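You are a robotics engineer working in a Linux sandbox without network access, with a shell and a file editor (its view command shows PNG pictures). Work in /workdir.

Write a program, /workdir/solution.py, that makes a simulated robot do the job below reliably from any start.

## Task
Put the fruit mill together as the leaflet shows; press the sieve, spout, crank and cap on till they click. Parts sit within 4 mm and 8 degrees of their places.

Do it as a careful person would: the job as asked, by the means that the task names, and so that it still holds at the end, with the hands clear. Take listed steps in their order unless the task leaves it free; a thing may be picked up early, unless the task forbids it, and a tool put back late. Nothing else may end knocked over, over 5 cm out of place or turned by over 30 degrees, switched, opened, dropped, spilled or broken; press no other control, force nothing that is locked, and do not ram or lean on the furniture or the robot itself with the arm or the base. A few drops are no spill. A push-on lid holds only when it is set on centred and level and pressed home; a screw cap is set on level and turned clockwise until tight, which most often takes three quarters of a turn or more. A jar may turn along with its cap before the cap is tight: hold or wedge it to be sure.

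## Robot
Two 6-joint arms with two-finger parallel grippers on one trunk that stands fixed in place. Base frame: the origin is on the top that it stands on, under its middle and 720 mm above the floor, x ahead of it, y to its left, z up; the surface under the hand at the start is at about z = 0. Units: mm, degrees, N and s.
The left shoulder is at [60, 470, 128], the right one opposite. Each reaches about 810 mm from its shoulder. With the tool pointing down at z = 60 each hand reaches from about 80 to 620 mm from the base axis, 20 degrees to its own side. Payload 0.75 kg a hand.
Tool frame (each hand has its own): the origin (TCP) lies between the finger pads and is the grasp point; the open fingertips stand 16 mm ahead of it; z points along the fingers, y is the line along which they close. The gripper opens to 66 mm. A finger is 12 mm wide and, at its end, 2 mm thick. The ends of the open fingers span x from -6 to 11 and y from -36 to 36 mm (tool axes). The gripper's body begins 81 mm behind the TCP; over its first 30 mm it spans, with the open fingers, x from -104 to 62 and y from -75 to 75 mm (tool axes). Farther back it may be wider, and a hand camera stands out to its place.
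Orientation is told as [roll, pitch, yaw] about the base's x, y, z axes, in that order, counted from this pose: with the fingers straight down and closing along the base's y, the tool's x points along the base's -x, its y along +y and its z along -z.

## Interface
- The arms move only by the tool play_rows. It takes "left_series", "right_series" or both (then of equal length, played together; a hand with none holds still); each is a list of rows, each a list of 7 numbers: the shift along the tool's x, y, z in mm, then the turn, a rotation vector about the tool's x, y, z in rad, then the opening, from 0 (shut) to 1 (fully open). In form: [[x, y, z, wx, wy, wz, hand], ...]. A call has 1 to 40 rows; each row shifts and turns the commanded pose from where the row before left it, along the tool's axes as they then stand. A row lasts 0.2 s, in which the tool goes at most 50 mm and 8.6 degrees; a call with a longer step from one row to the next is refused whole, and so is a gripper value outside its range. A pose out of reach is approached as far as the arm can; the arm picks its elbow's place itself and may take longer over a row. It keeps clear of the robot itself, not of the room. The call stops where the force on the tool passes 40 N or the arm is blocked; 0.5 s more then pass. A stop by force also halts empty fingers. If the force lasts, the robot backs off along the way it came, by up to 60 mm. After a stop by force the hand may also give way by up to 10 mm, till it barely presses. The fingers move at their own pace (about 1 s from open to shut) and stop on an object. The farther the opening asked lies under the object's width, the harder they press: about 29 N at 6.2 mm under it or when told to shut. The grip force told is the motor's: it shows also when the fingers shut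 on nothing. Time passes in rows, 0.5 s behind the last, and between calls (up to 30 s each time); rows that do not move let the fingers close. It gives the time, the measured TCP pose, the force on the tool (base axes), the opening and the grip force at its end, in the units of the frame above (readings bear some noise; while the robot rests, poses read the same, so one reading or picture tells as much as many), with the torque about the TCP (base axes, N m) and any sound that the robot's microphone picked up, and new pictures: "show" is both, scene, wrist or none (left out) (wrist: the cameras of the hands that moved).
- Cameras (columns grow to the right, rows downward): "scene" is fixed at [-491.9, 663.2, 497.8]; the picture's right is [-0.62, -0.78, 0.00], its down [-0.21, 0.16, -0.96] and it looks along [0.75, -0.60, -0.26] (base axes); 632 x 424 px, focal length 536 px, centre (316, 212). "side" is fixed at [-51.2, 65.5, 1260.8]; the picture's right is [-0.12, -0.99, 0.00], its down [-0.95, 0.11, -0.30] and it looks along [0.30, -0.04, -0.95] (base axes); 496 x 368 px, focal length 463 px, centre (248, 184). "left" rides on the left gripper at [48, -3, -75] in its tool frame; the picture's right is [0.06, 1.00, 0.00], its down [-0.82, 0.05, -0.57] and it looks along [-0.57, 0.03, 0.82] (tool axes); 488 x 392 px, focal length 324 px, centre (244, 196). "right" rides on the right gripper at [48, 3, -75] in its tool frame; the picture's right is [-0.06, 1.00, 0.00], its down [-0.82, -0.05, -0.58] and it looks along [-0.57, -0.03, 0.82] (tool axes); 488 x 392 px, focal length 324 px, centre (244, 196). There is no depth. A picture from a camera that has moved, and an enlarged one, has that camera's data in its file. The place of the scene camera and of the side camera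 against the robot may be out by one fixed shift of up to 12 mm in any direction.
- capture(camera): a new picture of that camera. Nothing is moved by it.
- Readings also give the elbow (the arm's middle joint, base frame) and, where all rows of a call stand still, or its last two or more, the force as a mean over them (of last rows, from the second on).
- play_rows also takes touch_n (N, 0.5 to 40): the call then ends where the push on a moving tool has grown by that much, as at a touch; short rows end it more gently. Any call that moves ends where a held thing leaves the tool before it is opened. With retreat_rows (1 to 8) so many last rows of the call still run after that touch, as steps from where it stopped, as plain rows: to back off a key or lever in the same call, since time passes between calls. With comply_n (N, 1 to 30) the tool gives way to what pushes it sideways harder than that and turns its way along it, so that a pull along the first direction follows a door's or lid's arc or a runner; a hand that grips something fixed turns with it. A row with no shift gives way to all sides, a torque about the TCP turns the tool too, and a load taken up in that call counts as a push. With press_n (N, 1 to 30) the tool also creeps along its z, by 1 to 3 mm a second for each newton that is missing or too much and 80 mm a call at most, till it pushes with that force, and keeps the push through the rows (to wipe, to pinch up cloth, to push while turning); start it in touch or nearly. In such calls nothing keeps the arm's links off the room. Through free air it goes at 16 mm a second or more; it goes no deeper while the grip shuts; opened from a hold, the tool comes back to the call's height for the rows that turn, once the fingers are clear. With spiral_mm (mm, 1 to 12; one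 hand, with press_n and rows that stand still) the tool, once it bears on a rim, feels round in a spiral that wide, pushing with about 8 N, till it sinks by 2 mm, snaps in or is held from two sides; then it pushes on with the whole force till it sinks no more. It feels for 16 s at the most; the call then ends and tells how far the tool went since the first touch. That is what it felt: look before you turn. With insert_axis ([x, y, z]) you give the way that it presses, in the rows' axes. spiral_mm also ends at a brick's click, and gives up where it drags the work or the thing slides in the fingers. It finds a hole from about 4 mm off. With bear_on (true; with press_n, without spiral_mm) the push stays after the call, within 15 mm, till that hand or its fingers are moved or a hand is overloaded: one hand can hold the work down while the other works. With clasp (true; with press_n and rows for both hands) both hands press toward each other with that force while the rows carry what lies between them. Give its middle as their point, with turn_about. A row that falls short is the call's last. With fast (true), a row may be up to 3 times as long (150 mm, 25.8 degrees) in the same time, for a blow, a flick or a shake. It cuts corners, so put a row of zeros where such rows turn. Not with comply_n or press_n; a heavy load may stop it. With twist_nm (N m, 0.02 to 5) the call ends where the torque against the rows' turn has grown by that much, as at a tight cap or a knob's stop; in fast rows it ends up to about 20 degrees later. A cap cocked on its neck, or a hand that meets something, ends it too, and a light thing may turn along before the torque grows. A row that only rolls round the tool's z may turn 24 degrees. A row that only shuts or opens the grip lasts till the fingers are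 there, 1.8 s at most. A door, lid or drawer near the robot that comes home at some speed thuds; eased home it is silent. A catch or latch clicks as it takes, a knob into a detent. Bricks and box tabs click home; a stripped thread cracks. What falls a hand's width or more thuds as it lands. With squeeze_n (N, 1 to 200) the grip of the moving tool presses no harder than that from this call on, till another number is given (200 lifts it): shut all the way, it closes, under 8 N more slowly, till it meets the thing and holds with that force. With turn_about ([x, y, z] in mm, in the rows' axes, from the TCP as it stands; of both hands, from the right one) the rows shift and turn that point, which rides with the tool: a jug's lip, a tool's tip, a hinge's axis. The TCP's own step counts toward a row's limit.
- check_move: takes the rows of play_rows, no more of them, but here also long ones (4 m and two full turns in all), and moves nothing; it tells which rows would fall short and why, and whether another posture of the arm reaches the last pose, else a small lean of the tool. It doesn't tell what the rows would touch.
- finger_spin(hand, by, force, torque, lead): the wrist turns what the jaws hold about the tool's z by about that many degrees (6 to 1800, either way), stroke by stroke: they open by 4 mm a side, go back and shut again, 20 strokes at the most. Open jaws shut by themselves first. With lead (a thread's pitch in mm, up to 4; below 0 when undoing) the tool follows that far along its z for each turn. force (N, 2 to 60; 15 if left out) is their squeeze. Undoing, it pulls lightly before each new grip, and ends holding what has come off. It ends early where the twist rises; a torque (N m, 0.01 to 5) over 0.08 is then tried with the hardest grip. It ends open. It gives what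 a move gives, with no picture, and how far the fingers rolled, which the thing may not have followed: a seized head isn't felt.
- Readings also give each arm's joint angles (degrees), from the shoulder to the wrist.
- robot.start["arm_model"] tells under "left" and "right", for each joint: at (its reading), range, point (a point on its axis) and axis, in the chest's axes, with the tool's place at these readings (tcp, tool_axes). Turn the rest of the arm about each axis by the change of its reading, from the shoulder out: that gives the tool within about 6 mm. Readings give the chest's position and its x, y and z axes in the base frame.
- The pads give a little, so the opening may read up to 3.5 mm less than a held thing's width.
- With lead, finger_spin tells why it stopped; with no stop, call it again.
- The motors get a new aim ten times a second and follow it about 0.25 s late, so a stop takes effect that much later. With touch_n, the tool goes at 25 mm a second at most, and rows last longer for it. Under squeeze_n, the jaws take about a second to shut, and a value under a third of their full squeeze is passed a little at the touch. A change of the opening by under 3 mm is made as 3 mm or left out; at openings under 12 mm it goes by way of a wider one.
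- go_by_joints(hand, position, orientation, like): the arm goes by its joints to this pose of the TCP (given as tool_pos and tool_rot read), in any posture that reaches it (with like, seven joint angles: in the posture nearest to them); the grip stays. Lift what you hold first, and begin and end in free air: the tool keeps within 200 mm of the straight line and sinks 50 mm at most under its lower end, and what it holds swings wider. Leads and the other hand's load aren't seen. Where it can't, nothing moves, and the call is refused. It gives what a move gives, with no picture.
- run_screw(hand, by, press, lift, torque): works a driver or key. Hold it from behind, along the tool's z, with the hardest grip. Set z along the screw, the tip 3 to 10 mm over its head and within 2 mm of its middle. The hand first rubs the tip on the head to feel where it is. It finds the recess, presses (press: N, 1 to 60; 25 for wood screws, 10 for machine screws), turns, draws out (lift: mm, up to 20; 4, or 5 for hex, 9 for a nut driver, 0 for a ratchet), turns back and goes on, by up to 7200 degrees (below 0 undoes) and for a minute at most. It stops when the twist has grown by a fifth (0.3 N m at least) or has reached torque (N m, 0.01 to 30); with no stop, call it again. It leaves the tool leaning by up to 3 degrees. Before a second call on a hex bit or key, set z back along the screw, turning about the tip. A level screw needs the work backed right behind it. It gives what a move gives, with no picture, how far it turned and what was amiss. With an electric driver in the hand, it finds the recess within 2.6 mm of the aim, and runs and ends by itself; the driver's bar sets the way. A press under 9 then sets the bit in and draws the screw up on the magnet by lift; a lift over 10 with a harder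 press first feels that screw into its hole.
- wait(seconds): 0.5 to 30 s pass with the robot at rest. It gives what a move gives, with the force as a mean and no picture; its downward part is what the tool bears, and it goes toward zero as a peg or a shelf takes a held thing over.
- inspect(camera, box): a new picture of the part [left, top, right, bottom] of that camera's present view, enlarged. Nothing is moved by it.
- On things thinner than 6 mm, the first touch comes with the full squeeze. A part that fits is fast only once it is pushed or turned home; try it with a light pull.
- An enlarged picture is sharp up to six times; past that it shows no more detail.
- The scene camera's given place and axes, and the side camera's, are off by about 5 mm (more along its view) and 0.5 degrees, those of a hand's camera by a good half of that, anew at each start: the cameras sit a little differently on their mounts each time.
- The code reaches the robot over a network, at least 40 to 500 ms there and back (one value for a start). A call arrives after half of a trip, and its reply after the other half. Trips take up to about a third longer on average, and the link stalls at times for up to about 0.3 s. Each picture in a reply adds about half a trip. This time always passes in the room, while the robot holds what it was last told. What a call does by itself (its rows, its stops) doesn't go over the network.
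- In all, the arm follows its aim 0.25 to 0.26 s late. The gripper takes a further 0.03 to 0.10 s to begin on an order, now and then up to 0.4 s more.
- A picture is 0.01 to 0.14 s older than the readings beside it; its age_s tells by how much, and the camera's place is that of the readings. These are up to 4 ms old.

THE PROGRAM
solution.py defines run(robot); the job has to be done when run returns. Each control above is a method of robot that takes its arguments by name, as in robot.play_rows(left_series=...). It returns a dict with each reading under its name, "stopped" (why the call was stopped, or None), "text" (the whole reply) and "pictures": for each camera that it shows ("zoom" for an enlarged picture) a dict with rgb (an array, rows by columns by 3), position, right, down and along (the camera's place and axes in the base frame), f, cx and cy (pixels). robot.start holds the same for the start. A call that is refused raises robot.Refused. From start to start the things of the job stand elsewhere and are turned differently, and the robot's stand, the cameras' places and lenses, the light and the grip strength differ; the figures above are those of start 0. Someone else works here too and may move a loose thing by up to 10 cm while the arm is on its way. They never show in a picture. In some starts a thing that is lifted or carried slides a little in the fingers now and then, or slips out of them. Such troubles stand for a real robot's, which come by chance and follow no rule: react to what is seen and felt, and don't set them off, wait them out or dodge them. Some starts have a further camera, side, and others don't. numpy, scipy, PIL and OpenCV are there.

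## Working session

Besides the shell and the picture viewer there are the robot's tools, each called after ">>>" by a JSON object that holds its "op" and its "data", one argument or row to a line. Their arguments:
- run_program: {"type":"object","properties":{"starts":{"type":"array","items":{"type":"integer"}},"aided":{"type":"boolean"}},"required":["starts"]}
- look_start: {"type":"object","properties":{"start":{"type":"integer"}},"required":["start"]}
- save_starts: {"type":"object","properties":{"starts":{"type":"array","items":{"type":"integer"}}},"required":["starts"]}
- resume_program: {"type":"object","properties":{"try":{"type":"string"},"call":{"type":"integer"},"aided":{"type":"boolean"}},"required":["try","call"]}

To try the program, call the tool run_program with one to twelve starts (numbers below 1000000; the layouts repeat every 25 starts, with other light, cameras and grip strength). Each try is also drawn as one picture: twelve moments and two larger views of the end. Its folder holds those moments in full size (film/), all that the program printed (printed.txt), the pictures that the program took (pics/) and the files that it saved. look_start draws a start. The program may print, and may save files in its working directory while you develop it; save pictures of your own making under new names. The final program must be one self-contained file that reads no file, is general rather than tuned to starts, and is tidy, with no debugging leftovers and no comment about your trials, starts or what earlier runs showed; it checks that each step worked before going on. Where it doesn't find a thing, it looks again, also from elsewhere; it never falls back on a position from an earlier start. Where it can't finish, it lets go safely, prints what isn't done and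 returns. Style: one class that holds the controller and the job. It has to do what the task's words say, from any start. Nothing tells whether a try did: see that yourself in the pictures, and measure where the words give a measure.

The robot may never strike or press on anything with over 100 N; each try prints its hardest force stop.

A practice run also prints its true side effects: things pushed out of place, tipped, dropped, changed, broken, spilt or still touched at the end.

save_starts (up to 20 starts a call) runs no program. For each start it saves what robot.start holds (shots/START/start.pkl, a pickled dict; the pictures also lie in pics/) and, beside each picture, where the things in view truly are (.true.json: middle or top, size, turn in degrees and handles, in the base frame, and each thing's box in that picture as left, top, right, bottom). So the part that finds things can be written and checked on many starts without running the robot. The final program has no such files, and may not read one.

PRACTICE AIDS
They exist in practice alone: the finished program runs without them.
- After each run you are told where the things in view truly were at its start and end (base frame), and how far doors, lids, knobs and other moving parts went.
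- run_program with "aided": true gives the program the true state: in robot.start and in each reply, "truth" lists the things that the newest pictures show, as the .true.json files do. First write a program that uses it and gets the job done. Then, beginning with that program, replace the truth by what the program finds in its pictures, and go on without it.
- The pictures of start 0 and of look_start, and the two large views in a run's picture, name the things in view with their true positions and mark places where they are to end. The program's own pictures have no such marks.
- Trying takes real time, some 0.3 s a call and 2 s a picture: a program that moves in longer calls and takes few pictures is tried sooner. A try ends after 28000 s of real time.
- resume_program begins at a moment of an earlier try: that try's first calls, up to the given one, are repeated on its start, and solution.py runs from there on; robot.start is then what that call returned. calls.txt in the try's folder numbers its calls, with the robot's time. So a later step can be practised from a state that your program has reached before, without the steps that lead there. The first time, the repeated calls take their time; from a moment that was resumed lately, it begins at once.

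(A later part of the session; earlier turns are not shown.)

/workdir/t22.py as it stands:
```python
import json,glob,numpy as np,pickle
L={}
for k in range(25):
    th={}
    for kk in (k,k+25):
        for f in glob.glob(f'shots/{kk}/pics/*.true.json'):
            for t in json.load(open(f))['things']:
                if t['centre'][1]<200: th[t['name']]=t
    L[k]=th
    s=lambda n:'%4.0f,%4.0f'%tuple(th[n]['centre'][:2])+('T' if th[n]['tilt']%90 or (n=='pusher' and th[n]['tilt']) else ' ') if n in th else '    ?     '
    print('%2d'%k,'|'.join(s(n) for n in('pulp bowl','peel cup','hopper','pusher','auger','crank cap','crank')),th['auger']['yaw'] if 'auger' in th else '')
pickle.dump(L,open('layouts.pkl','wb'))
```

```bash
cd /workdir && cat src/f_job.py src/g_job.py
```

```text
class Trouble(Exception):
    """A step that did not go as it should."""


# Lookouts: bearing and distance from the shoulder, height, the fingers' tilt and the camera's turn.
HOME = (0, 240, 330, 0, 0)
LOOKOUTS = dict(
    right=[HOME, (0, 360, 330, 0, 0), (5, 330, 320, 0, 120), (50, 380, 320, 0, 130), (65, 390, 330, 0, 0),
           (35, 360, 330, 0, 0), (40, 380, 320, 0, -130), (72, 330, 320, 0, 110), (72, 240, 330, 0, 0),
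           (66, 170, 270, -8, 45), (45, 170, 270, -18, 0), (55, 240, 330, 0, 0), (25, 240, 330, 0, 0), (0, 170, 270, -18, 0)],
    left=[HOME, (-45, 400, 330, 5, 0), (-65, 470, 330, 10, 0), (-72, 400, 330, 20, 0)])


class Assembler:
    """Puts the fruit mill together."""

    def __init__(self, robot):
        self.robot = robot
        self.arms = {side: make_arm(side, robot.start) for side in SIDES}
        self.mill, self.rack = make_mill(), make_rack()
        self.parts = make_parts()
        self.things = {t.name: t for t in [self.mill, make_leaflet(), self.rack, make_holder()] + self.parts}
        for part, method in zip(self.parts, make_methods().values()):
            end = part.corners[:, 2].max() if method.sense > 0 else part.corners[:, 2].min()
            vars(part).update(vars(method), balls=balls_of(part), lead=end * EZ)
        self.fixtures = make_fixtures(self.arms, self.rack)
        self.sightings, self.tones, self.sounds = [], {}, []
        self.random = np.random.default_rng(0)

    def bodies(self, *left_out):
        """The known things as obstacles."""
        return [(t.shell, t.T) for t in self.things.values() if t.T is not None and t.name not in left_out] + self.fixtures

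    def screens(self, *left_out):
        """The known things as what may hide another."""
        return [(t.shell, t.T) for t in self.things.values() if t.T is not None and t.name not in left_out]

    # ------------------------------------------------------------ moving
    def note(self, reply):
        for arm in self.arms.values():
            arm.q = joints_for(arm.shoulder, read_pose(reply, arm.side))
            arm.gap, arm.force = reply[arm.side + '_finger_gap'], np.array(reply[arm.side + '_ft_force'], float)
        self.reply = reply
        return reply

    def play(self, arm, commands, **options):
        """Sends joint commands as rows; tells whether they all ran."""
        poses = chain(arm.shoulder, np.array(commands))[0]
        for first in range(0, len(poses), 40):
            rows = []
            for T in poses[first:first + 40]:
                step = inverse(arm.aim) @ T
                count = int(max(norm(step[:3, 3]) / 45, norm(rotvec(step[:3, :3])) / 0.14)) + 1
                for target in [between(arm.aim, T, (k + 1) / count) for k in range(count)]:
                    step = inverse(arm.aim) @ target
                    rows.append([float(x) for x in np.r_[step[:3, 3], rotvec(step[:3, :3]), arm.opening]])
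                    arm.aim = target
            for k in range(0, len(rows), 40):
                reply = self.note(self.robot.play_rows(**{arm.side + '_series': rows[k:k + 40]}, show='none', **options))
                if reply['stopped'] or 'out of reach' in reply['text']:
                    arm.aim, arm.sure = read_pose(reply, arm.side), False
                    return False
        return True

    def follow(self, arm, path):
        """Leads the readings along the postures, commanding each joint ahead by its friction."""
        path = np.array(path)
        steps = np.diff(np.vstack([arm.q, path]), axis=0)
        way = np.clip(steps / np.radians(0.02), -1, 1)
        commands = list(path + arm.lag + way * arm.slack)
        if not self.play(arm, commands + commands[-1:]):
            raise Trouble(f'the {arm.side} arm was stopped: {self.reply["stopped"]}')
        return way[-1]

    def steer(self, arm, goal, tolerance=0.5, tries=8):
        """Brings the readings onto the goal in small steps, and leaves the joints unloaded there."""
        for _ in range(tries):
            levers = np.linalg.norm(jacobian(arm.shoulder, arm.q, self.focus(arm))[:3], axis=0).clip(80)
            miss = goal - arm.q
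            way = np.sign(miss) * (abs(miss) * levers > 0.6 * tolerance)
            if norm(self.offset(arm, goal)) < tolerance and abs(miss).max() < 0.01 or not way.any():
                break
            before = arm.q
            if not self.play(arm, [goal + arm.lag + way * arm.slack] * 2):
                raise Trouble(f'the {arm.side} arm was stopped: {self.reply["stopped"]}')
            idle = (arm.q - before) * way < 0.25 * abs(miss)
            change = abs(way) * (goal - arm.q) + way * idle * 0.15 * SLACK
            arm.slack = (arm.slack + way * change / 2).clip(0.3 * SLACK, 1.5 * SLACK)
            arm.lag = (arm.lag + change / 2).clip(-0.04, 0.04)
        self.play(arm, [arm.q + arm.lag])
        return norm(self.offset(arm, goal))

    def focus(self, arm):
        """The point of the tool or its load that matters most."""
        T = chain(arm.shoulder, arm.q)[0]
        return apply(T, FINGERTIP) if arm.load is None else apply(T @ arm.grip, arm.load.lead)

    def offset(self, arm, goal):
        return jacobian(arm.shoulder, arm.q, self.focus(arm))[:3] @ (goal - arm.q)

    def arrive(self, arm, path):
        """Follows a path through free air and learns from its end how far the joints sag."""
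        way = self.follow(arm, path)
        arm.lag = (arm.lag + abs(way) * (path[-1] - arm.q)).clip(-0.04, 0.04)

    def travel(self, arm, goal):
        """Goes to a posture round whatever is in the way."""
        for other in self.arms.values():
            if other is not arm and abs(other.q - self.lookout(other, HOME)).max() > 0.2:
                self.travel_alone(other, self.lookout(other, HOME))
        self.travel_alone(arm, goal)

    def travel_alone(self, arm, goal):
        path = find_route(arm, goal, self.bodies(), self.random)
        if path is None:
            raise Trouble(f'no free way for the {arm.side} arm')
        before = path[-2] if len(path) > 1 else arm.q
        self.arrive(arm, list(path[:-1]) + [before + share * (goal - before) for share in (0.6, 0.9, 1)])

    def line(self, arm, T, pace=8.0, tolerance=None):
        """Goes straight to a pose."""
        start = tool_pose(arm)
        count = int(max(norm(T[:3, 3] - start[:3, 3]) / pace, norm(rotvec(T[:3, :3] @ start[:3, :3].T)) / 0.05)) + 1
        path = readings_for(arm, np.array([between(start, T, (k + 1) / count) for k in range(count)]))
        if ease(arm, path).min() < -1:
            raise Trouble(f'a pose is beyond the {arm.side} arm')
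        self.follow(arm, path)
        return self.steer(arm, path[-1], tolerance) if tolerance else None

    def set_grip(self, arm, gap, **options):
        arm.opening = float(np.clip(gap / WIDEST, 0, 1))
        self.play(arm, [joints_for(arm.shoulder, arm.aim)] * 6, **options)

    # ------------------------------------------------------------ looking
    def lookout(self, arm, place):
        bearing, distance, height, tilt, turn = place
        p = arm.shoulder * (1, 1, 0) + about(EZ, bearing) @ vec(distance, 0, height)
        return joints_for(arm.shoulder, pose(p, heading(bearing + turn, tilt)))

    def look(self, arm):
        view = make_view(self.robot.capture(camera=arm.side)['pictures'][arm.side])
        view.side, view.gap, view.tone = arm.side, arm.gap, self.tones.get(arm.side)
        arm.q = view.q = joints_for(arm.shoulder, view.T @ inverse(arm.mount))
        place_view(arm, view)
        return view

    def look_round(self, arm, places):
        views = []
        for place in places:
            self.travel(arm, self.lookout(arm, place))
            views.append(self.look(arm))
        return views

    def sight_mill(self, view, reach):
        """Refines the arm's errors by one more view of the mill; gives the mill's pose as this view has it."""
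        arm = self.arms[view.side]
        place_view(arm, view)
        found = match([view], self.mill, self.mill.T, stiffness(30, 5), self.screens('mill'), reach,
                      (-6, -3, 0, 3, 6), (0.96, 1, 1.04))
        if found.score > 0.22 and found.points > 200:
            self.sightings.append(sighting(arm, view, found))
            self.mill.T = calibrate(self.arms, self.sightings, self.mill.T)
            return True
        return False

    def find_mill(self, views):
        arm, turns = self.arms[views[0].side], [about(EZ, yaw) for yaw in range(0, 360, 10)]
        fits = [(match([view], self.mill, T, stiffness(40, 8), (), 36, (-8, -4, 0, 4, 8), (0.95, 1, 1.05)), view)
                for T in candidates(views, self.mill, turns, floor_grid((130, 560), (-560, 100), 12), 8, (), False)
                for view in best_views(views, self.mill, T, 2)]
        found, view = max(fits, key=lambda fit: fit[0].score * min(fit[0].points, 400))
        if found.score > 0.22:
            self.sightings.append(sighting(arm, view, found))
            level = pose(found.T[:3, 3] * (1, 1, 0), swing(found.T[:3, 2], EZ) @ found.T[:3, :3])
            self.mill.T = calibrate(self.arms, self.sightings, level)

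    def calibrate_arm(self, arm, views):
        find_fingers(arm, views[:5])
        for view in views:
            place_view(arm, view)
        self.tones[arm.side] = table_tone(views, floor_grid((50, 500), (-600, 400), 15))
        for view in views:
            view.tone = self.tones[arm.side]
        if self.mill.T is None:
            self.find_mill(views)
        if self.mill.T is None:
            raise Trouble('the mill was not found')
        for reach in (40, 12):
            for view in best_views(views, self.mill, self.mill.T, 8):
                self.sightings = [s for s in self.sightings if s.q is not view.q or len(self.sightings) == 1]
                self.sight_mill(view, reach)
        for view in views:
            place_view(arm, view)

    def search(self, views, thing, ways, places, count):
        """The best fit of a thing that rests in one of the ways (lists of turns) at one of the places, or None."""
        others, best = self.screens(thing.name), None
        for turns in ways:
            for T in candidates(views, thing, turns, places, count, others):
                near = best_views(views, thing, T, 3, others)
                found = match(near, thing, T, stiffness((15, 15, 4), (2, 2, 10)), others, 14, (0,) if thing.round else (-5, 0, 5))
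                found.colour = colour_score(near, thing, found.T[:3, :3], found.T[None, :3, 3])[0]
                if found.score > 0.15 and (best is None or found.score * found.colour > best.score * best.colour):
                    best = found
                if best and best.score > 0.45 and best.colour > 0.35:
                    return best
        return best if best and best.colour > 0.2 else None

    def find(self, views, thing, places):
        yaws = [about(EZ, yaw) for yaw in range(0, 360, 8)]
        found = self.search(views, thing, [yaws] if thing.place is None else resting_turns(thing), places, 3)
        thing.T = found and found.T
        return found

    def survey(self):
        """Learns the arms' errors and where everything stands."""
        right, left = self.arms['right'], self.arms['left']
        for arm in (left, right):
            self.arrive(arm, joint_path(arm, arm.q, self.lookout(arm, HOME)))
        views = self.look_round(right, LOOKOUTS['right'])
        self.calibrate_arm(right, views)
        table = floor_grid((-40, 720), (-640, 260), 8)
        for name in ('leaflet', 'rack', 'holder', 'bowl', 'cup', 'hopper', 'pusher'):
            self.find(views, self.things[name], table[table[:, 1] < (260 if name == 'rack' else 0)])
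        if self.rack.T is None:
            raise Trouble('the rack was not found')
        for part in self.parts:
            if part.cradle is not None:
                part.T = self.rack.T @ part.cradle
        self.fixtures = make_fixtures(self.arms, self.rack)
        self.calibrate_arm(left, self.look_round(left, LOOKOUTS['left']))

    # ------------------------------------------------------------ planning
    def plan(self, part, berth, left_out=()):
        """The best arm, grasp and tool poses to take the part and bring it into the berth, or None."""
        bodies = self.bodies(part.name, *left_out)
        loose = self.bodies(part.name, 'mill', *left_out, *(p.name for p in self.parts if p.done))
        best = Bag(cost=np.inf)
        for grasp in sorted(part.grasps, key=lambda g: g.cost):
            for arm in self.arms.values():
                cost = grasp.cost + (arm.side == 'left')
                if cost < best.cost:
                    taking, G = best_pick(arm, part, grasp, bodies)
                    if cost + taking < best.cost:
                        putting, S = best_put(arm, part, grasp, berth, bodies, loose)
                        if cost + taking + putting < best.cost:
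                            best = Bag(cost=cost + taking + putting, arm=arm, grasp=grasp, pick=inverse(part.T) @ G, put=S)
        return best if np.isfinite(best.cost) else None

    def berth(self, part):
        """A part's place on the mill, the way in which it goes on and the offset at which that way begins."""
        T = self.mill.T @ part.place
        way = part.sense * T[:3, 2]
        return Bag(T=T, way=way, entry=part.aside * self.mill.T[:3, 0] - part.run * way,
                   landmark=apply(self.mill.T, vec(10, 0, 70)))

    # ------------------------------------------------------------ taking a part
    def racked(self, part):
        if part.cradle is None or part.T is None:
            return False
        step = nudge_between(self.rack.T @ part.cradle, part.T, part.T[:3, 3])
        return norm(step[:3]) < 8 and angle(part.T[:3, 2], self.rack.T[:3, 0]) < 6

    def move_rack(self, T):
        for part in self.parts:
            if self.racked(part):
                part.T = T @ inverse(self.rack.T) @ part.T
        self.rack.T = T

    def observe(self, view, part, reach):
        """Corrects the place of a resting part by one view."""
        prior = stiffness((8, 8, 1.5), (1, 1, 1 if abs(part.T[2, 2]) > 0.95 else 6))
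        if self.racked(part):
            found = match([view], self.rack, self.rack.T, stiffness((8, 8, 2), (0.5, 0.5, 2)), self.screens('rack'), reach,
                          pivot=part.T[:3, 3])
            if found.score > 0.15:
                self.move_rack(found.T)
                prior, reach = stiffness((1, 1, 3), (1.5, 1.5, 5), part.T[:3, :3]), min(reach, 8)
        found = match([view], part, part.T, prior, self.screens(part.name), reach)
        if found.score < 0.15:
            raise Trouble(f'the {part.name} is not where it was seen')
        part.T = found.T

    def take(self, part, plan):
        arm, grasp = plan.arm, plan.grasp
        self.set_grip(arm, opened(grasp, 9))
        self.travel(arm, readings_for(arm, backed(part.T @ plan.pick, HOVER)))
        for reach, distance, tolerance in ((25, 24, 1.5), (8, 0, 0.6)):
            self.observe(self.look(arm), part, reach)
            self.line(arm, backed(part.T @ plan.pick, distance), 6, tolerance)
        self.set_grip(arm, 0)
        arm.load, arm.grip, arm.grasp = part, inverse(plan.pick), grasp
        start, part.T = tool_pose(arm), None
        self.line(arm, shifted(start, LIFT * EZ), 6)

    def check_load(self, arm, view, reach=0):
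        """Measures how the part lies in the fingers."""
        tool, part = tool_pose(arm, view.q), arm.load
        found = match([view], part, tool @ arm.grip, stiffness((3, 0.6, 3), (2, 8, 2), tool[:3, :3]), self.screens(), reach,
                      pivot=apply(tool, arm.grasp.contact))
        if found.score < 0.12:
            raise Trouble(f'the {part.name} is not in the fingers')
        arm.grip = inverse(tool) @ found.T

    # ------------------------------------------------------------ putting a part on
    def sight_seat(self, arm, part, view, reach):
        """Where the part is to end, as this view has it."""
        held = [] if arm.load is None else [(part.shell, tool_pose(arm, view.q) @ arm.grip)]
        mouth = apply(self.mill.T @ part.place, part.lead - part.sense * part.stroke * EZ)
        found = match([view], self.mill, self.mill.T, stiffness(2.5, 0.4), self.screens('mill') + held, reach, pivot=mouth)
        T = found.T if found.score > 0.15 else self.mill.T
        return T @ part.place

    def tool_for(self, arm, seat, like):
        """The tool's pose, near to 'like', that lays the held part on the seat."""
        part = like @ arm.grip
        return pose(seat[:3, 3], swing(part[:3, 2], seat[:3, 2]) @ part[:3, :3]) @ inverse(arm.grip)

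    def line_up(self, part, plan):
        """Brings the held part before its seat; gives the tool's pose for the seated part."""
        arm = plan.arm
        berth = self.berth(part)
        self.check_load(arm, self.look(arm), 12)
        S = self.tool_for(arm, berth.T, plan.put)
        self.travel(arm, readings_for(arm, shifted(S, berth.entry)))
        for reach, distance, tolerance in ((12, 10, 1.0), (0, 4, 0.4)):
            view = self.look(arm)
            self.check_load(arm, view, reach)
            seat = self.sight_seat(arm, part, view, reach)
            S, way = self.tool_for(arm, seat, S), part.sense * seat[:3, 2]
            self.line(arm, shifted(S, -way * (part.stroke + distance)), 4, tolerance)
        return S, way

    def let_go(self, arm):
        part, T = arm.load, tool_pose(arm)
        part.T, arm.load = T @ arm.grip, None
        self.set_grip(arm, opened(arm.grasp, 3.5))
        self.line(arm, backed(T, HOVER), 6)
```

```bash
cd /workdir && cat src/b_vision.py src/b_vision2.py
```

```text
# ---------------------------------------------------------------- pictures, and fitting solids to their edges
OPPONENT = np.array([[0.34, 0.4, 0.26], [0.8, -0.8, 0], [0.4, 0.4, -0.8]], np.float32)


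def make_view(picture):
    axes = np.c_[picture['right'], picture['down'], picture['along']].astype(float)
    u, _, vt = np.linalg.svd(axes)
    rgb = np.asarray(picture['rgb'])[..., :3]
    smooth = cv2.GaussianBlur(rgb.astype(np.float32), (0, 0), 0.7)
    mixed = cv2.transform(np.sqrt(smooth + 6) * 20, OPPONENT)
    gx, gy = (cv2.Scharr(mixed, cv2.CV_32F, *d, scale=1 / 32) for d in ((1, 0), (0, 1)))
    noise = float(np.percentile(np.sqrt((gx * gx + gy * gy).sum(2))[::3, ::3], 30))
    return Bag(rgb=rgb, smooth=smooth, T=pose(picture['position'], u @ vt), f=float(picture['f']),
               centre=vec(picture['cx'], picture['cy']) - 0.5, size=vec(rgb.shape[1], rgb.shape[0]),
               gx=gx, gy=gy, floor=max(1.5, 2.0 * noise), mask=None, maps={}, hand=[], tone=None)


def project(view, points, T=None):
    c = apply(inverse(view.T if T is None else T), points)
    return view.centre + view.f * c[..., :2] / np.maximum(c[..., 2:], 1e-3), c[..., 2]


def rays(view, pixels):
    xy = (np.asarray(pixels, float) - view.centre) / view.f
    return unit(np.concatenate([xy, np.ones(xy.shape[:-1] + (1,))], -1)) @ view.T[:3, :3].T


def at_height(view, pixels, z):
    d = rays(view, pixels)
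    return view.T[:3, 3] + d * ((z - view.T[2, 3]) / np.minimum(d[..., 2:], -1e-6))


def in_picture(view, uv, depth, margin=3):
    """Which points lie in the picture and, if they are well past the fingertips, beside the fingers."""
    ok = (depth > 20) & (uv >= margin).all(-1) & (uv <= view.size - 1 - margin).all(-1)
    if view.mask is not None:
        at = np.where(ok[..., None], uv, 0).round().astype(int)
        ok &= ~view.mask[at[..., 1], at[..., 0]] | (depth < 115)
    return ok


def all_edges(bodies, eye):
    found = []
    for k, (solids, T) in enumerate(bodies):
        local = apply(inverse(T), eye)
        P, D, W, N = (np.concatenate(x) for x in zip(*(outline(s, local) for s in solids)))
        found.append((apply(T, P), D @ T[:3, :3].T, W, N @ T[:3, :3].T, np.full(len(W), k)))
    return [np.concatenate(x) for x in zip(*found)]


def visible_edges(view, bodies, others=(), margin=3):
    """The edges of the bodies that the view should show."""
    eye = view.T[:3, 3]
    P, D, W, N, owner = all_edges(bodies, eye)
    uv, depth = project(view, P)
    sight = unit(eye - P)
    keep = np.flatnonzero((W > 0) & in_picture(view, uv, depth, margin) & (abs(dots(sight, D)) < 0.97))
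    lifted = P[keep] + 0.12 * N[keep] + 0.6 * sight[keep]
    keep = keep[~concealed(list(bodies) + view.hand + list(others), lifted, eye)]
    return Bag(P=P[keep], D=D[keep], W=W[keep], N=N[keep], owner=owner[keep], index=keep)


def in_plane(view, P, D):
    """Pixels of edge points, their unit normals in the picture and the pixels moved per mm of shift."""
    R = view.T[:3, :3]
    c, d = (P - view.T[:3, 3]) @ R, D @ R
    z = np.maximum(c[:, 2:], 1.0)
    xy = c[:, :2] / z
    run = unit(d[:, :2] - xy * d[:, 2:])
    n = np.c_[run[:, 1], -run[:, 0]]
    return view.centre + view.f * xy, n, np.c_[n, -dots(n, xy)] @ R.T * (view.f / z)


def sample(image, points):
    points = points.astype(np.float32)
    return cv2.remap(image, points[..., 0], points[..., 1], cv2.INTER_LINEAR, borderMode=cv2.BORDER_REPLICATE)


def edge_marks(view, uv, n, reach, count=4):
    """Along each normal, the offsets and merits (0 to 1) of the best edges that run the same way."""
    steps = np.arange(-np.ceil(reach) - 1, np.ceil(reach) + 1.01, 0.5)
    line = uv[:, None] + steps[:, None] * n[:, None]
    run = np.c_[-n[:, 1], n[:, 0]][:, None]
    gx, gy = (sum(sample(g, line + k * run) for k in (-1.5, 0, 1.5)) / 3 for g in (view.gx, view.gy))
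    nx, ny = n[:, :1, None].astype(np.float32), n[:, 1:, None].astype(np.float32)
    across, along = gx * nx + gy * ny, gy * nx - gx * ny
    across, along = dots(across, across), dots(along, along)
    g = np.sqrt(across)
    a, b, c = g[:, :-2], g[:, 1:-1], g[:, 2:]
    merit = (across / (across + 8 * along + view.floor ** 2) * g / (g + 1.5 * view.floor))[:, 1:-1]
    merit = merit * ((b > a) & (b >= c))
    offset = steps[1:-1] + 0.25 * (a - c) / np.minimum(a - 2 * b + c, -1e-6) * (merit > 0)
    best = np.argsort(-merit, axis=1)[:, :count]
    return np.take_along_axis(offset, best, 1), np.take_along_axis(merit, best, 1)


def weigh(miss, merit, spread):
    """Each edge point's best mark and the trust in it."""
    score = merit / (1 + (miss / spread) ** 2) ** 2
    pick = score.argmax(1)[:, None]
    return np.take_along_axis(miss, pick, 1)[:, 0], np.take_along_axis(score, pick, 1)[:, 0]


def stiffness(shift, turn, R=None):
    """The information matrix of a pose known to so many mm and degrees along or about the axes R."""
    R = np.eye(3) if R is None else R
    B = np.kron(np.eye(2), R)
    sigma = np.r_[np.broadcast_to(shift, 3), np.radians(np.broadcast_to(turn, 3))]
    return B @ np.diag(sigma ** -2.0) @ B.T


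def settle(views, edges, prior, pivot, start=None, reaches=(6, 3, 2)):
    """The motion of the edges (one set per view) that lays them best on the pictures' edges."""
    M = np.eye(4) if start is None else start
    data = np.zeros((6, 6))
    for reach in reaches:
        lines = []
        for view, e in zip(views, edges):
            if len(e.P):
                uv, n, _ = in_plane(view, apply(M, e.P), e.D @ M[:3, :3].T)
                lines.append((view, e, uv, n) + edge_marks(view, uv, n, reach))
        for spread in (0.7 * reach, 0.5 * reach, 0.4 * reach):
            data, pull = np.zeros((6, 6)), np.zeros(6)
            centre = apply(M, pivot)
            for view, e, uv, n, offset, merit in lines:
                P = apply(M, e.P)
                now, _, gain = in_plane(view, P, e.D @ M[:3, :3].T)
                miss, trust = weigh(offset - dots(now - uv, n)[:, None], merit, spread)
                J = np.c_[gain, cross(P - centre, gain)]
                Jw = J.T * (trust * e.W / (0.6 + spread) ** 2)
                data += Jw @ J
                pull += Jw @ miss
            step = np.linalg.solve(data + prior, pull - prior @ nudge_between(np.eye(4), M, pivot))
            M = nudge(step, centre) @ M
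    return M, data


def backing(view, e, M=None, spread=1.0):
    """How well the picture bears out each edge point, from 0 to 1."""
    if not len(e.P):
        return np.zeros(0)
    M = np.eye(4) if M is None else M
    uv, n, _ = in_plane(view, apply(M, e.P), e.D @ M[:3, :3].T)
    return weigh(*edge_marks(view, uv, n, 2 * spread), spread)[1] * in_picture(view, uv, np.full(len(uv), 99), 1)


def edge_maps(view, blur):
    """For 12 directions, how near each pixel is to an edge that faces that way."""
    if blur not in view.maps:
        gx, gy = (cv2.GaussianBlur(g, (0, 0), 0.6) for g in (view.gx, view.gy))
        xx, yy, xy = dots(gx, gx), dots(gy, gy), dots(gx, gy)
        disc = cv2.getStructuringElement(cv2.MORPH_ELLIPSE, (2 * blur + 1,) * 2)
        maps = []
        for a in np.arange(12) * np.pi / 12:
            c, s = np.float32(np.cos(a)), np.float32(np.sin(a))
            across = np.maximum(c * c * xx + 2 * c * s * xy + s * s * yy, 0)
            merit = across / (across + 8 * np.maximum(xx + yy - across, 0) + np.float32(4 * view.floor ** 2))
            merit = cv2.GaussianBlur(cv2.dilate(cv2.GaussianBlur(merit, (0, 0), 0.8), disc), (0, 0), 0.3 + 0.5 * blur)
            maps.append(merit - 0.7 * cv2.blur(merit, (15 + 8 * blur,) * 2))
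        maps = np.array(maps)
        if view.mask is not None:
            maps[:, view.mask] = 0
        maps[:, [0, -1]] = maps[:, :, [0, -1]] = 0
        view.maps[blur] = maps
    return view.maps[blur]


def map_score(view, uv, n, weights, blur):
    """The sum of the edge maps under sets of points (the last but one axis of uv counts the points)."""
    facing = np.round(np.arctan2(n[..., 1], n[..., 0]) * 12 / np.pi).astype(int) % 12
    at = np.clip(uv + 0.5, 0, view.size - 1).astype(int)
    return edge_maps(view, blur)[facing, at[..., 1], at[..., 0]] @ weights


def thin(e, count):
    keep = np.unique(np.linspace(0, len(e.P) - 1, min(count, len(e.P))).astype(int))
    return Bag(**{k: v[keep] for k, v in vars(e).items()})


def peaks(scores, places, apart, count):
    """The indices of the best scores that lie apart from each other."""
    scores, found = np.array(scores, float), []
    while len(found) < count and np.isfinite(scores.max()):
        found.append(int(scores.argmax()))
        scores[np.linalg.norm(places - places[found[-1]], axis=1) < apart] = -np.inf
    return found


def slide_over(view, e, reach, rolls=(0,), scales=(1,), count=4):
    """Motions of the edges, as the camera sees them, that bring them near the picture's edges."""
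    e = thin(e, 260)
    uv, n, _ = in_plane(view, e.P, e.D)
    middle, eye = e.P.mean(0), view.T[:3, 3]
    centre = project(view, middle)[0]
    pace = 2 if reach < 30 else 3
    grid = np.mgrid[-reach:reach + 1:pace, -reach:reach + 1:pace].reshape(2, -1).T.astype(float)
    grid = grid[np.linalg.norm(grid, axis=1) <= reach + 1]
    cases = [(roll, scale) for roll in rolls for scale in scales]
    scores = []
    for roll, scale in cases:
        R = about(EZ, roll)[:2, :2]
        scores.append(map_score(view, (centre + scale * (uv - centre) @ R.T) + grid[:, None], n @ R.T, e.W, pace - 1))
    scores = np.array(scores)
    motions = []
    for k in peaks(scores.max(0), grid, 2.6 * pace, count):
        roll, scale = cases[scores[:, k].argmax()]
        sight = unit(middle - eye)
        closer = nudge(np.r_[(middle - eye) * (1 / scale - 1), sight * np.radians(roll)], middle)
        R = swing(sight, rays(view, centre + grid[k]))
        motions.append((pose(eye - R @ eye, R), closer))
    return motions


def match(views, thing, T, prior, others=(), reach=0, rolls=(0,), scales=(1,), pivot=None):
    """Lays a thing, thought to be at T, on its edges. Reach: how many pixels off it may be."""
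    pivot = apply(T, thing.middle) if pivot is None else pivot
    edges = [visible_edges(v, [(thing.solids, T)], others) for v in views]
    found = Bag(T=T, score=0.0, points=0, H=np.zeros((6, 6)), pivot=pivot)
    if sum(len(e.P) for e in edges) < 25:
        return found
    M = np.eye(4)
    if reach:
        few = [thin(e, 300) for e in edges]
        best = int(np.argmax([len(e.P) * v.f / norm(pivot - v.T[:3, 3]) for v, e in zip(views, edges)]))
        starts = [M] + [A @ B for A, B in slide_over(views[best], edges[best], reach, rolls, scales)]
        ends = [settle(views, few, prior, pivot, start, (7, 4, 3))[0] for start in starts]
        M = max(ends, key=lambda M: sum(backing(v, e, M, 1.5) @ e.W for v, e in zip(views, few)))
    for reaches in ((5, 3), (3, 2)):
        edges = [thin(visible_edges(v, [(thing.solids, M @ T)], others), 700) for v in views]
        back = inverse(M)
        edges = [Bag(P=apply(back, e.P), D=e.D @ back[:3, :3].T, W=e.W) for e in edges]
        M, found.H = settle(views, edges, prior, pivot, M, reaches)
    found.T, found.pivot, found.points = M @ T, apply(M, pivot), sum(len(e.P) for e in edges)
    found.score = sum(backing(v, e, M) @ e.W for v, e in zip(views, edges)) / (sum(e.W.sum() for e in edges) + 8)
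    return found


# Against the table's colour: the mean and spread of log(r / g) and log(b / g), and the range of log(g).
TINTS = dict(blue=(-0.3, 0.14, 0.25, 0.12, -9, 9), yellow=(0.16, 0.1, -1.1, 0.33, -9, 9), red=(0.95, 0.3, -0.06, 0.14, -9, 9),
             wood=(0.24, 0.08, -0.38, 0.1, -9, 9), white=(0, 0.06, -0.04, 0.07, 0.04, 9), steel=(0, 0.08, 0, 0.1, -9, 9),
             brass=(0.27, 0.12, -0.85, 0.25, -9, 9), rust=(0.75, 0.22, -0.25, 0.15, -9, 9),
             brown=(0.45, 0.13, -0.25, 0.12, -9, 9), black=(0, 0.15, 0, 0.18, -9, -0.55))
OPPOSITES = dict(bare='wood', dull='white')


def table_tone(views, places):
    """The logarithm of the table's colour, from the commonest grey at these places."""
    found = []
    for view in views:
        uv, depth = project(view, places)
        found.append(np.log(sample(view.smooth, uv[None])[0][in_picture(view, uv, depth)] + 8))
    found = np.vstack(found)
    hue = found[:, ::2] - found[:, 1:2]
    centre = vec(0.03, -0.1)
    for width in (0.25, 0.15, 0.1, 0.07, 0.07):
        weight = np.exp(-dots(hue - centre, hue - centre) / width ** 2) * (found[:, 1] > np.log(60))
        centre = weight @ hue / (weight.sum() + 1e-9)
    return np.r_[centre[0], 0, centre[1]] + np.median(found[weight >= 0.5 * weight.max(), 1])


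def tint_map(view, name):
    """How much each pixel looks like the tint, from 0 to 1."""
    if name in OPPOSITES:
        return 1 - tint_map(view, OPPOSITES[name])
    if name not in view.maps:
        r, g, b = np.moveaxis(np.log(view.smooth + 8) - view.tone.astype(np.float32), -1, 0)
        a0, sa, b0, sb, low, high = TINTS[name]
        like = np.exp(-(((r - g - a0) / sa) ** 2 + ((b - g - b0) / sb) ** 2) ** 2 / 12)
        like *= np.clip(0.5 + np.minimum(g - low, high - g) / 0.2, 0, 1)
        view.maps[name] = cv2.GaussianBlur(like.astype(np.float32), (0, 0), 1.0)
    return view.maps[name]


def shown_at(views, middles, radius, others):
    """For each view, the indices of the places that it shows."""
    shown = []
    for view in views:
        uv, depth = project(view, middles)
        margin = view.f * radius / np.maximum(depth, 50)
        near = np.flatnonzero((depth > 0) & (abs(uv - view.centre) < view.size / 2 + margin[:, None]).all(1))
        shown.append(near[~concealed(others, middles[near], view.T[:3, 3])])
    return shown


def mean_over(views, shown, places, marks, value):
    """For each place, the mean of value(view, points, pixels) over marks and views; near views count most."""
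    total, count = np.zeros(len(places)), np.zeros(len(places))
    for view, near in zip(views, shown):
        if len(near):
            points = places[near, None] + marks
            uv, depth = project(view, points)
            weight = in_picture(view, uv, depth) * np.minimum(view.f / np.maximum(depth, 50), 1.0) ** 2
            total[near] += dots(value(view, points, uv), weight)
            count[near] += weight.sum(1)
    return total / (count + 0.07 * len(marks))


def colour_score(views, thing, R, places, shown=None):
    """How well the pictures' colours fit the thing, turned by R, at each of the places (0 to 1)."""
    shown = shown or [np.arange(len(places))] * len(views)

    def likeness(name, marks):
        return mean_over(views, shown, places, marks, lambda view, _, uv: sample(tint_map(view, name), uv))

    scores = [0.05 + 0.95 * likeness(name, marks @ R.T) for name, marks in thing.colours.items()]
    score = np.prod(scores, 0) ** (1 / len(scores))
    if thing.halo:
        score *= 1 - 0.8 * likeness(next(iter(thing.colours)), R @ thing.middle + band(thing.radius + 15, [0], 12))
    return score


def edge_score(views, thing, R, places, shown):
    """How well the edges that the thing shows from above fit the pictures, at each of the places."""
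    P, D, W, _, _ = all_edges([(thing.solids, pose(R=R))], 900 * EZ)
    keep = np.flatnonzero((W > 0.5) & (abs(D[:, 2]) < 0.9))
    keep = keep[~concealed([(thing.solids, pose(R=R))], P[keep] + EZ, 900 * EZ)]
    keep = keep[np.linspace(0, len(keep) - 1, 40).astype(int)]

    def nearness(view, points, uv):
        run = project(view, points + D[keep])[0] - uv
        facing = np.round(np.arctan2(-run[..., 0], run[..., 1]) * 12 / np.pi).astype(int) % 12
        at = np.clip(uv + 0.5, 0, view.size - 1).astype(int)
        return edge_maps(view, 3)[facing, at[..., 1], at[..., 0]]

    return mean_over(views, shown, places, P[keep], nearness).clip(0)


def candidates(views, thing, turns, places, count, others=(), by_edges=True):
    """The poses, resting on the table, that fit the pictures best."""
    offsets = [-EZ * (thing.corners @ R[2]).min() - vec(1, 1, 0) * (R @ thing.middle) for R in turns]
    name, marks = next(iter(thing.colours.items()))
    spread = np.vstack([marks @ R.T + offset for R, offset in zip(turns, offsets)])
    blur = Bag(colours={name: spread[::len(spread) // 30 + 1]}, middle=spread.mean(0), radius=thing.radius, halo=thing.halo)
    rough = colour_score(views, blur, np.eye(3), places, shown_at(views, places + blur.middle, thing.radius, others))
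    places = places[np.argsort(-rough)[:700]]
    shown = shown_at(views, places + blur.middle, thing.radius, others)
    poses, scores = [], []
    for R, offset in zip(turns, offsets):
        score = colour_score(views, thing, R, places + offset, shown)
        if by_edges:
            score *= 0.03 + edge_score(views, thing, R, places + offset, shown)
        for k in peaks(score, places, 0.5 * thing.radius, count):
            poses.append(pose(places[k] + offset, R))
            scores.append(score[k])
    ends = np.array([np.r_[apply(T, thing.middle), thing.radius * T[:3, 2], thing.radius * T[:3, 0] * (not thing.round)]
                     for T in poses])
    return [poses[k] for k in peaks(scores, ends, 0.5 * thing.radius, count)]


def floor_grid(xs, ys, pace):
    return patch(np.arange(*xs, pace), np.arange(*ys, pace), 0)


def best_views(views, thing, T, count, others=()):
    """The views that show most of a thing, and largest."""
    points, worth = apply(T, thing.corners[::len(thing.corners) // 40 + 1]), []
    for view in views:
        uv, depth = project(view, points)
        shown = in_picture(view, uv, depth) & ~concealed(others, points, view.T[:3, 3])
        worth.append(shown.mean() ** 2 * view.f / max(depth.mean(), 100))
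    return [views[k] for k in np.argsort(worth)[::-1][:count] if worth[k] > 0.15 * max(worth)]
```

```bash
cd /workdir && for f in x3.py x4.py x5.py x6.py t25.py lg.sh sm.py replay.py; do echo "#### $f"; cat $f; done
```

```text
#### x3.py
def main(job):
    global DRAW
    job.survey(); checkpoint(job,'survey'); DRAW=True
    for part in job.parts[:2]:
        b=job.berth(part); seat=b.T; p=job.plan(part,b); log(describe(job,part,p)); arm=p.arm
        job.take(part,p)
        S,way=job.line_up(part,p)
        job.line(arm,shifted(S,way*2),2); log('end',(tool_pose(arm)[:3,3]-S[:3,3]),arm.force)
        job.let_go(arm); part.done=True
        job.look(arm); log(part.name,part.T[:3,3],seat[:3,3])
        checkpoint(job,part.name)
    part=job.parts[2]
    b=job.berth(part); seat=b.T; p=job.plan(part,b); log(describe(job,part,p)); arm=p.arm
    job.take(part,p)
    S,way=job.line_up(part,p); job.S,job.way=S,way; job.look(arm)
    checkpoint(job,part.name)
#### x4.py
def main(job):
    global DRAW
    restore(job,'/workdir/runs/017_start4/ck_auger.pkl'); DRAW=True
    arm=job.arms['right']; part=arm.load; S,way=job.S,job.way
    job.line(arm,shifted(S,-way*82),4,1.0)
    view=job.look(arm); job.check_load(arm,view); seat=job.sight_seat(arm,part,view,0); S=job.tool_for(arm,seat,S)
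    job.line(arm,shifted(S,-way*79),4,0.8); where(job,arm,S)
    for d in (70,60,50,40,30,20,10,0,-5):
        start=tool_pose(arm); n=5
        job.follow(arm,readings_for(arm,np.array([shifted(S,-way*(d+10-2*k-2)) for k in range(5)]))); where(job,arm,S,d)
    view=job.look(arm); job.check_load(arm,view); seat=job.sight_seat(arm,part,view,0); S=job.tool_for(arm,seat,S); where(job,arm,S,'seen')
    job.play(arm,[arm.q+arm.lag]); where(job,arm,S,'relaxed')
    job.let_go(arm); part.done=True
    v=job.look(arm); f=match([v],part,part.T,stiffness((2,2,5),(1,1,10),part.T[:3,:3]),job.screens('auger')); part.T=f.T; log(apply(inverse(job.mill.T),part.T[:3,3]))
    checkpoint(job,'auger')
    part=job.parts[3]
    b=job.berth(part); p=job.plan(part,b); log(describe(job,part,p)); arm=p.arm
    job.take(part,p)
    S,way=job.line_up(part,p); job.S,job.way=S,way; job.look(arm)
    checkpoint(job,part.name)
#### x5.py
def main(job):
    global DRAW
    restore(job,'/workdir/runs/019_start4/ck_auger.pkl'); DRAW=True
    part=job.parts[3]; job.parts[2].T=job.mill.T@job.parts[2].place
    b=job.berth(part); p=job.plan(part,b); log(describe(job,part,p)); arm=p.arm
    job.take(part,p)
    S,way=job.line_up(part,p); snap(job,arm,'before')
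    for d in (15,p.grasp.short):
        job.line(arm,shifted(S,-way*d),2); where(job,arm,S,d)
    snap(job,arm,'on')
    job.let_go(arm); snap(job,arm,'after')
    c,S,push=min(((*best_push(arm,part,push,b.T,job.bodies('seal')),push) for push in part.pushes),key=lambda x:x[0]); log(c,S[:3,2])
    job.set_grip(arm,push.width); job.travel(arm,readings_for(arm,backed(shifted(S,-way*part.stroke),HOVER)))
    v=snap(job,arm,'hover'); seat=job.sight_seat(arm,part,v,12); S=seat@inverse(b.T)@S
    job.line(arm,shifted(S,-way*(part.stroke+2)),6,0.8); snap(job,arm,'push0')
    job.line(arm,shifted(S,way*1),2); log((tool_pose(arm)[:3,3]-S[:3,3])@job.mill.T[:3,:3],arm.force); snap(job,arm,'push1')
    job.line(arm,backed(shifted(S,-way*5),HOVER)); v=snap(job,arm,'end')
    f=match([v],part,seat,stiffness((1,1,5),(4,4,10),seat[:3,:3]),job.screens('seal')); part.T=f.T; log(apply(inverse(job.mill.T),part.T[:3,3])); part.done=True
    checkpoint(job,'seal')
    part=job.parts[4]
    b=job.berth(part); p=job.plan(part,b); log(describe(job,part,p)); arm=p.arm
    job.take(part,p)
    S,way=job.line_up(part,p); job.S,job.way=S,way; job.look(arm)
    checkpoint(job,part.name)
#### x6.py
def main(job):
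    global DRAW
    restore(job,'/workdir/runs/019_start4/ck_auger.pkl'); DRAW=True
    part=job.parts[3]; job.parts[2].T=job.mill.T@job.parts[2].place
    part.grasps=round_grasps(-1,0,3,55.6,(30,),[9])
    for g in part.grasps: g.short=6
    b=job.berth(part); p=job.plan(part,b); log(describe(job,part,p)); arm=p.arm
    sg=job.set_grip
    job.set_grip=lambda a,g,**k: sg(a,g or 49,**k)
    job.take(part,p); snap(job,arm,'held'); log(arm.gap,job.reply['right_gripper_force'])
    job.check_load=lambda *a:None
    S,way=job.line_up(part,p); snap(job,arm,'before'); log(arm.gap,job.reply['right_gripper_force'])
    for d in (15,11,7):
        job.line(arm,shifted(S,-way*d),2); where(job,arm,S,d); snap(job,arm,d)
    job.let_go(arm); snap(job,arm,'after')
#### t25.py
from replay import *
os.chdir('/tmp'); exec(open('/workdir/solution.py').read())
if not os.path.exists('/tmp/j4.pkl'):
    j=Assembler(Spy(Replay('016'))); j.survey(); checkpoint(j,'j4'); os.rename('ck_j4.pkl','j4.pkl')
j=Assembler(Spy(Replay('016'))); restore(j,'/tmp/j4.pkl')
J=judge
def dbg(arm,st):
    c=np.array([np.where(ease(arm,readings_for(arm,T))>1,clearance(arm,readings_for(arm,T),b,bo)-l,-99) for T,b,bo,l in st]); k=c.min(0).argmax()
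    q=readings_for(arm,st[c[:,k].argmin()][0][k]); B=arm_balls(arm.shoulder,q+arm.error[:6],st[c[:,k].argmin()][1]); w=gaps(B,st[c[:,k].argmin()][2]).argmin()
    print('    ',arm.side,c[:,k].round(1),B[w].round(1),w); return J(arm,st)
for part in j.parts:
    t=time.time(); b=j.berth(part); seat=b.T; p=j.plan(part,b); print(describe(j,part,p).replace('-0. ',' 0. '),round(time.time()-t,1))
    if part.name in sys.argv[1:]:
        judge=dbg; arm=j.arms['left' if part.sense>0 else 'right']
        for g in [g for g in sorted(part.grasps,key=lambda g:g.cost) if g.contact[2]==max(h.contact[2] for h in part.grasps)][:1]:
            best_pick(arm,part,g,j.bodies(part.name)); best_put(arm,part,g,b,j.bodies(part.name),j.bodies(part.name,'mill',*(p.name for p in j.parts if p.done)))
        judge=J
    part.T=seat; part.done=True
#### lg.sh
#!/bin/bash
# lg.sh RUN [grep -v pattern] [tail]
cat runs/$1_*/log.txt | sed 's/array//g; s/-0\. / 0. /g; s/  */ /g; s/\[ /[/g; s/ \]/]/g; s/ lag .*//' | grep -v "${2:-XXXX}" | cut -c1-${4:-220} | tail -${3:-70}
#### sm.py
import sys,glob
from PIL import Image,ImageDraw
# sm.py RUN cols width [crop l,t,r,b fractions] patterns...
run=glob.glob(f'/workdir/runs/{sys.argv[1]}_*' if '_' not in sys.argv[1] else f'/workdir/runs/{sys.argv[1]}')[0]; cols=int(sys.argv[2]); w=int(sys.argv[3]); a=sys.argv[4:]; c=(0,0,1,1)
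if ',' in a[0]: c=eval(a[0]); a=a[1:]
fs=[f for p in a for f in sorted(glob.glob(run+'/'+p))]; ims=[]
for f in fs:
    i=Image.open(f).convert('RGB')
    if '/o_' in f or '/pics/' in f and ('left' in f or 'right' in f): i=i.rotate(180)
    i=i.crop((c[0]*i.width,c[1]*i.height,c[2]*i.width,c[3]*i.height)); i=i.resize((w,round(w*i.height/i.width)),Image.LANCZOS); ImageDraw.Draw(i).text((2,2),f.split('/')[-1][:-4],fill=(0,255,0)); ims.append(i)
h=max(i.height for i in ims); W=Image.new('RGB',(w*min(cols,len(ims)),h*((len(ims)+cols-1)//cols)))
for k,i in enumerate(ims): W.paste(i,(k%cols*w,k//cols*h))
W.save('/workdir/pics/m.png'); print(W.size)
#### replay.py
import pickle,sys,os,json,glob,numpy as np
from PIL import Image
sys.path.insert(0,'/workdir')
def pic(png):
    p=json.load(open(png[:-4]+'.json')); p['rgb']=np.array(Image.open(png).convert('RGB')); return p
class Replay:
    class Refused(Exception): pass
    def __init__(s,run):
        s.run=glob.glob(f'/workdir/runs/{run}_*' if '_' not in run else f'/workdir/runs/{run}')[0]
        s.rec=pickle.load(open(s.run+'/rec.pkl','rb')); s.k=0
        n=sum(r[1]=='capture' for r in s.rec); s.pics=sorted(glob.glob(s.run+'/pics/*.png'),key=lambda f:int(f.split('/')[-1].split('_')[0]))[-n:]
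        s.pic_of=dict(zip([r[0] for r in s.rec if r[1]=='capture'],s.pics))
        n=int(s.run.split('start')[-1])
        f=s.run+'/start.pkl'
        s.start=pickle.load(open(f if os.path.exists(f) else f'/workdir/shots/{n}/start.pkl','rb'))
    def __getattr__(s,name):
        def f(**kw):
            n,k,a,r=s.rec[s.k]; s.k+=1
            assert k==name,('diverged',n,k,name)
            r=dict(r)
            if k=='capture': r['pictures']={a['camera']:pic(s.pic_of[n])}
            return r
        return f
```

View /workdir/start0/pics/000_scene.png

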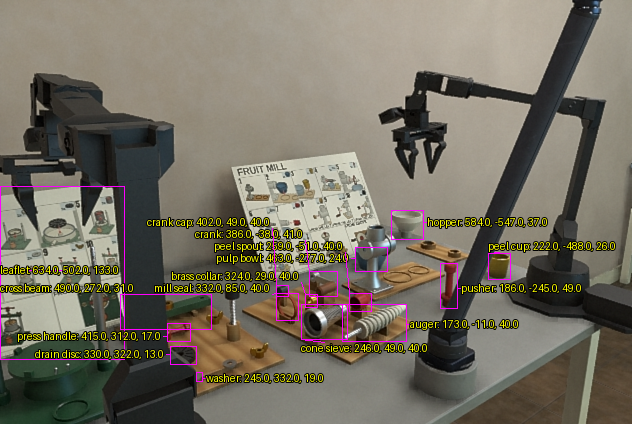

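```bash
cd /workdir && ls runs pics | head -120; ls runs/021_start4; python3 t22.py | head -40; cat shots/4/pics/*side*.true.json 2>/dev/null | head -c 2500
```

```text
pics:
all_scene.png
all_side.png
leaf.png
m.png

runs:
003_start2
004_start13
004_start16
004_start3
005_start2
006_start2
007_start4
007_start6
008_start4
009_start4
010_start4
011_start25
011_start26
011_start27
011_start28
011_start29
011_start30
011_start31
011_start32
011_start33
011_start34
011_start35
011_start36
012_start4
013_start4
014_start7
015_start4
016_start4
017_start4
018_start4
019_start4
020_start4
021_start4
calls.txt
film
film.png
log.txt
o_0187_rack.jpg
o_0187_seal.jpg
o_0193_rack.jpg
o_0193_seal.jpg
o_0209_mill.jpg
o_0214_mill.jpg
pics
printed.txt
rec.pkl
s_0206_held.jpg
s_0225_before.jpg
s_0227_15.jpg
s_0229_11.jpg
s_0231_7.jpg
s_0234_after.jpg
solution.py
start.pkl
 0  463,-277 | 222,-488 | 584,-547 | 186,-245 | 173, -11 | 402,  49 | 386, -38  -88.0
 1  266,-413 | 225,-215 | 431,-201 | 176,-283 | 168,  90 | 405, 105 | 372,  23  -99.0
 2  239,-186 | 260,-396 | 524,-532 | 181,-358 | 145,  -4 | 371,  69 | 359, -19  -85.0
 3  134,-261 | 249,-198 | 414,-481 | 457,-374 | 217,  22 | 451,  58 | 426, -27  -94.0
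 4  256,-447 | 472,-373 | 206,-304 | 490,-277 | 228,  12 | 465,  23 | 431, -58  -100.0
 5  233,-454 | 217,-299 | 440,-417 | 117,-349 | 211, -65 | 432,  22 | 426, -66  -81.0
 6  406,-321 |  59,-235 | 167,-273 | 218,-395 | 168,  68 | 399, 120 | 380,  34  -90.0
 7  220,-389 |   7,-245 | 387,-207 | 192,-218 | 102,  62 | 332, 119 | 314,  32  -89.0
 8  161,-105 | 365,-363 | 403,-251T| 186,-303 | 116,  66 | 349, 107 | 325,  21  -93.0
 9  234,-467 | 230,-308 | 475,-291T| 451,-434 | 209,  21 | 440,  72 | 421, -14  -90.0
10  206,-398 | 196,-149 | 395,-381T| 430,-236 | 226,  42 | 460,  80 | 435,  -5  -94.0
11  404,-349 | 404,-210 | 211,-405 | 169,-240 | 167,  87 | 402, 110 | 373,  27  -97.0
12  393,-213 | 186,-151 | 450,-463T|  15,-269 |  93,  63 | 327,  99 | 302,  15  -94.0
13  127,-192 | 210,-341 | 396,-346 | 438,-116 | 177,  84 | 414,  97 | 381,  15  -100.0
14  414,-315 | 213,-438 | 219,-347T| 543,-403 | 136,  -5 | 339, 117 | 348,  29  -72.0
15  113,-228 | 168,-103 | 305,-310 | 487,-203T| 236, 101 | 471, 131 | 444,  47  -95.0
16  226,-429 | 201,-155 | 404,-344 | 124,-306 | 143,  42 | 378,  69 | 350, -15  -96.0
17  130,-162 | 429,-174 | 139,-325 | 430,-365 | 131,  75 | 365, 112 | 341,  27  -94.0
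18  152,-276 | 270,-323 | 230,-578 | 346,-449 | 180, -59 | 414, -22 | 389,-107  -94.0
19  228,-455 | 212,-168 | 451,-407T| 341,-265 | 202,  12 | 438,  31 | 407, -52  -98.0
20  159,-222 | 397,-213 | 493,-452 | 136,-322 | 175,  96 | 411,  85 | 370,   7  -105.0
21  222,-405 | 219,-216 | 576,-560T| 453,-381 | 199,  31 | 431,  75 | 409, -11  -92.0
22  222,-335 | 218,-223 | 413,-517 | 470,-374 | 199, -57 | 431,  -9 | 410, -95  -91.0
23  394,-444 | 157,-269 | 569,-552 | 231,-368 | 136, -71 | 365, -11 | 349, -98  -88.0
24  404,-281 |  75,-322 | 316,-436 | 187,-171 | 171,  27 | 395, 103 | 385,  15  -84.0
{"time_s": 0.0, "things": [{"name": "pulp bowl", "centre": [256.0, -447.0, 24.0], "size": [84.0, 82.0, 48.0], "yaw": 40.0, "tilt": 0, "foot_top_z": [0.0, 48.0], "box": [295, 117, 326, 149]}, {"name": "peel cup", "centre": [472.0, -374.0, 26.0], "size": [52.0, 51.0, 52.0], "yaw": -40.0, "tilt": 0, "foot_top_z": [0.0, 52.0], "box": [233, 75, 252, 99]}, {"name": "auger", "centre": [228.0, 12.0, 40.0], "size": [32.0, 32.0, 188.0], "yaw": -100.0, "tilt": 90, "foot_top_z": [24.0, 56.0], "box": [138, 218, 204, 258]}, {"name": "mill seal", "centre": [404.0, 73.0, 40.0], "size": [54.0, 54.0, 6.0], "yaw": -17.0, "tilt": 90, "foot_top_z": [13.0, 67.0], "box": [109, 186, 123, 205]}, {"name": "brass collar", "centre": [385.0, 19.0, 40.0], "size": [23.0, 23.0, 12.0], "yaw": -129.0, "tilt": 90, "foot_top_z": [28.0, 52.0], "box": [133, 185, 142, 195]}, {"name": "hopper", "centre": [206.0, -304.0, 37.0], "size": [92.0, 92.0, 74.0], "yaw": -111.0, "tilt": 0, "foot_top_z": [0.0, 74.0], "box": [260, 156, 297, 193]}, {"name": "pusher", "centre": [490.0, -277.0, 49.0], "size": [35.0, 35.0, 98.0], "yaw": 127.0, "tilt": 0, "foot_top_z": [0.0, 98.0], "box": [203, 86, 217, 109]}, {"name": "cone sieve", "centre":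 [312.0, 56.0, 40.0], "size": [54.0, 54.0, 88.0], "yaw": 84.0, "tilt": 90, "foot_top_z": [13.0, 67.0], "box": [119, 208, 157, 238]}, {"name": "peel spout", "centre": [304.0, -45.0, 40.0], "size": [31.0, 31.0, 36.0], "yaw": 84.0, "tilt": 90, "foot_top_z": [25.0, 55.0], "box": [165, 194, 183, 210]}, {"name": "crank", "centre": [431.0, -59.0, 41.0], "size": [86.0, 21.0, 62.0], "yaw": -4.0, "tilt": 90, "foot_top_z": [29.0, 52.0], "box": [147, 141, 167, 179]}, {"name": "crank cap", "centre": [465.0, 23.0, 40.0], "size": [21.0, 21.0, 18.0], "yaw": 89.0, "tilt": 90, "foot_top_z": [29.0, 51.0], "box": [116, 161, 126, 171]}, {"name": "leaflet", "centre": [634.0, 502.0, 133.0], "size": [420.0, 193.0, 265.0], "yaw": -90.0, "tilt": 0, "foot_top_z": [0.0, 265.0], "box": [0, 159, 25, 218]}, {"name": "press handle", "centre": [415.0, 312.0, 17.0], "size": [104.0, 25.0, 18.0], "yaw": -90.0, "tilt": 0, "foot_top_z": [8.0, 26.0], "box": [19, 231, 56, 257]}, {"name": "hopper holder", "centre": [425.0, -505.0, 11.0], "size": [90.0, 160.0, 22.0], "yaw": -90.0, "tilt": 0, "foot_top_z": [0.0, 22.0], "box": [264, 58, 319, 110]}, {"name": "drain disc", "centre": [330.0, 322.0, 13.0], "size": [59.0, 59.0, 10.0], "yaw": -90.0, "tilt": 0, "foot_top_z": [8.0, 18.0], "box": [38, 262, 63, 286]}, {"name": 
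```

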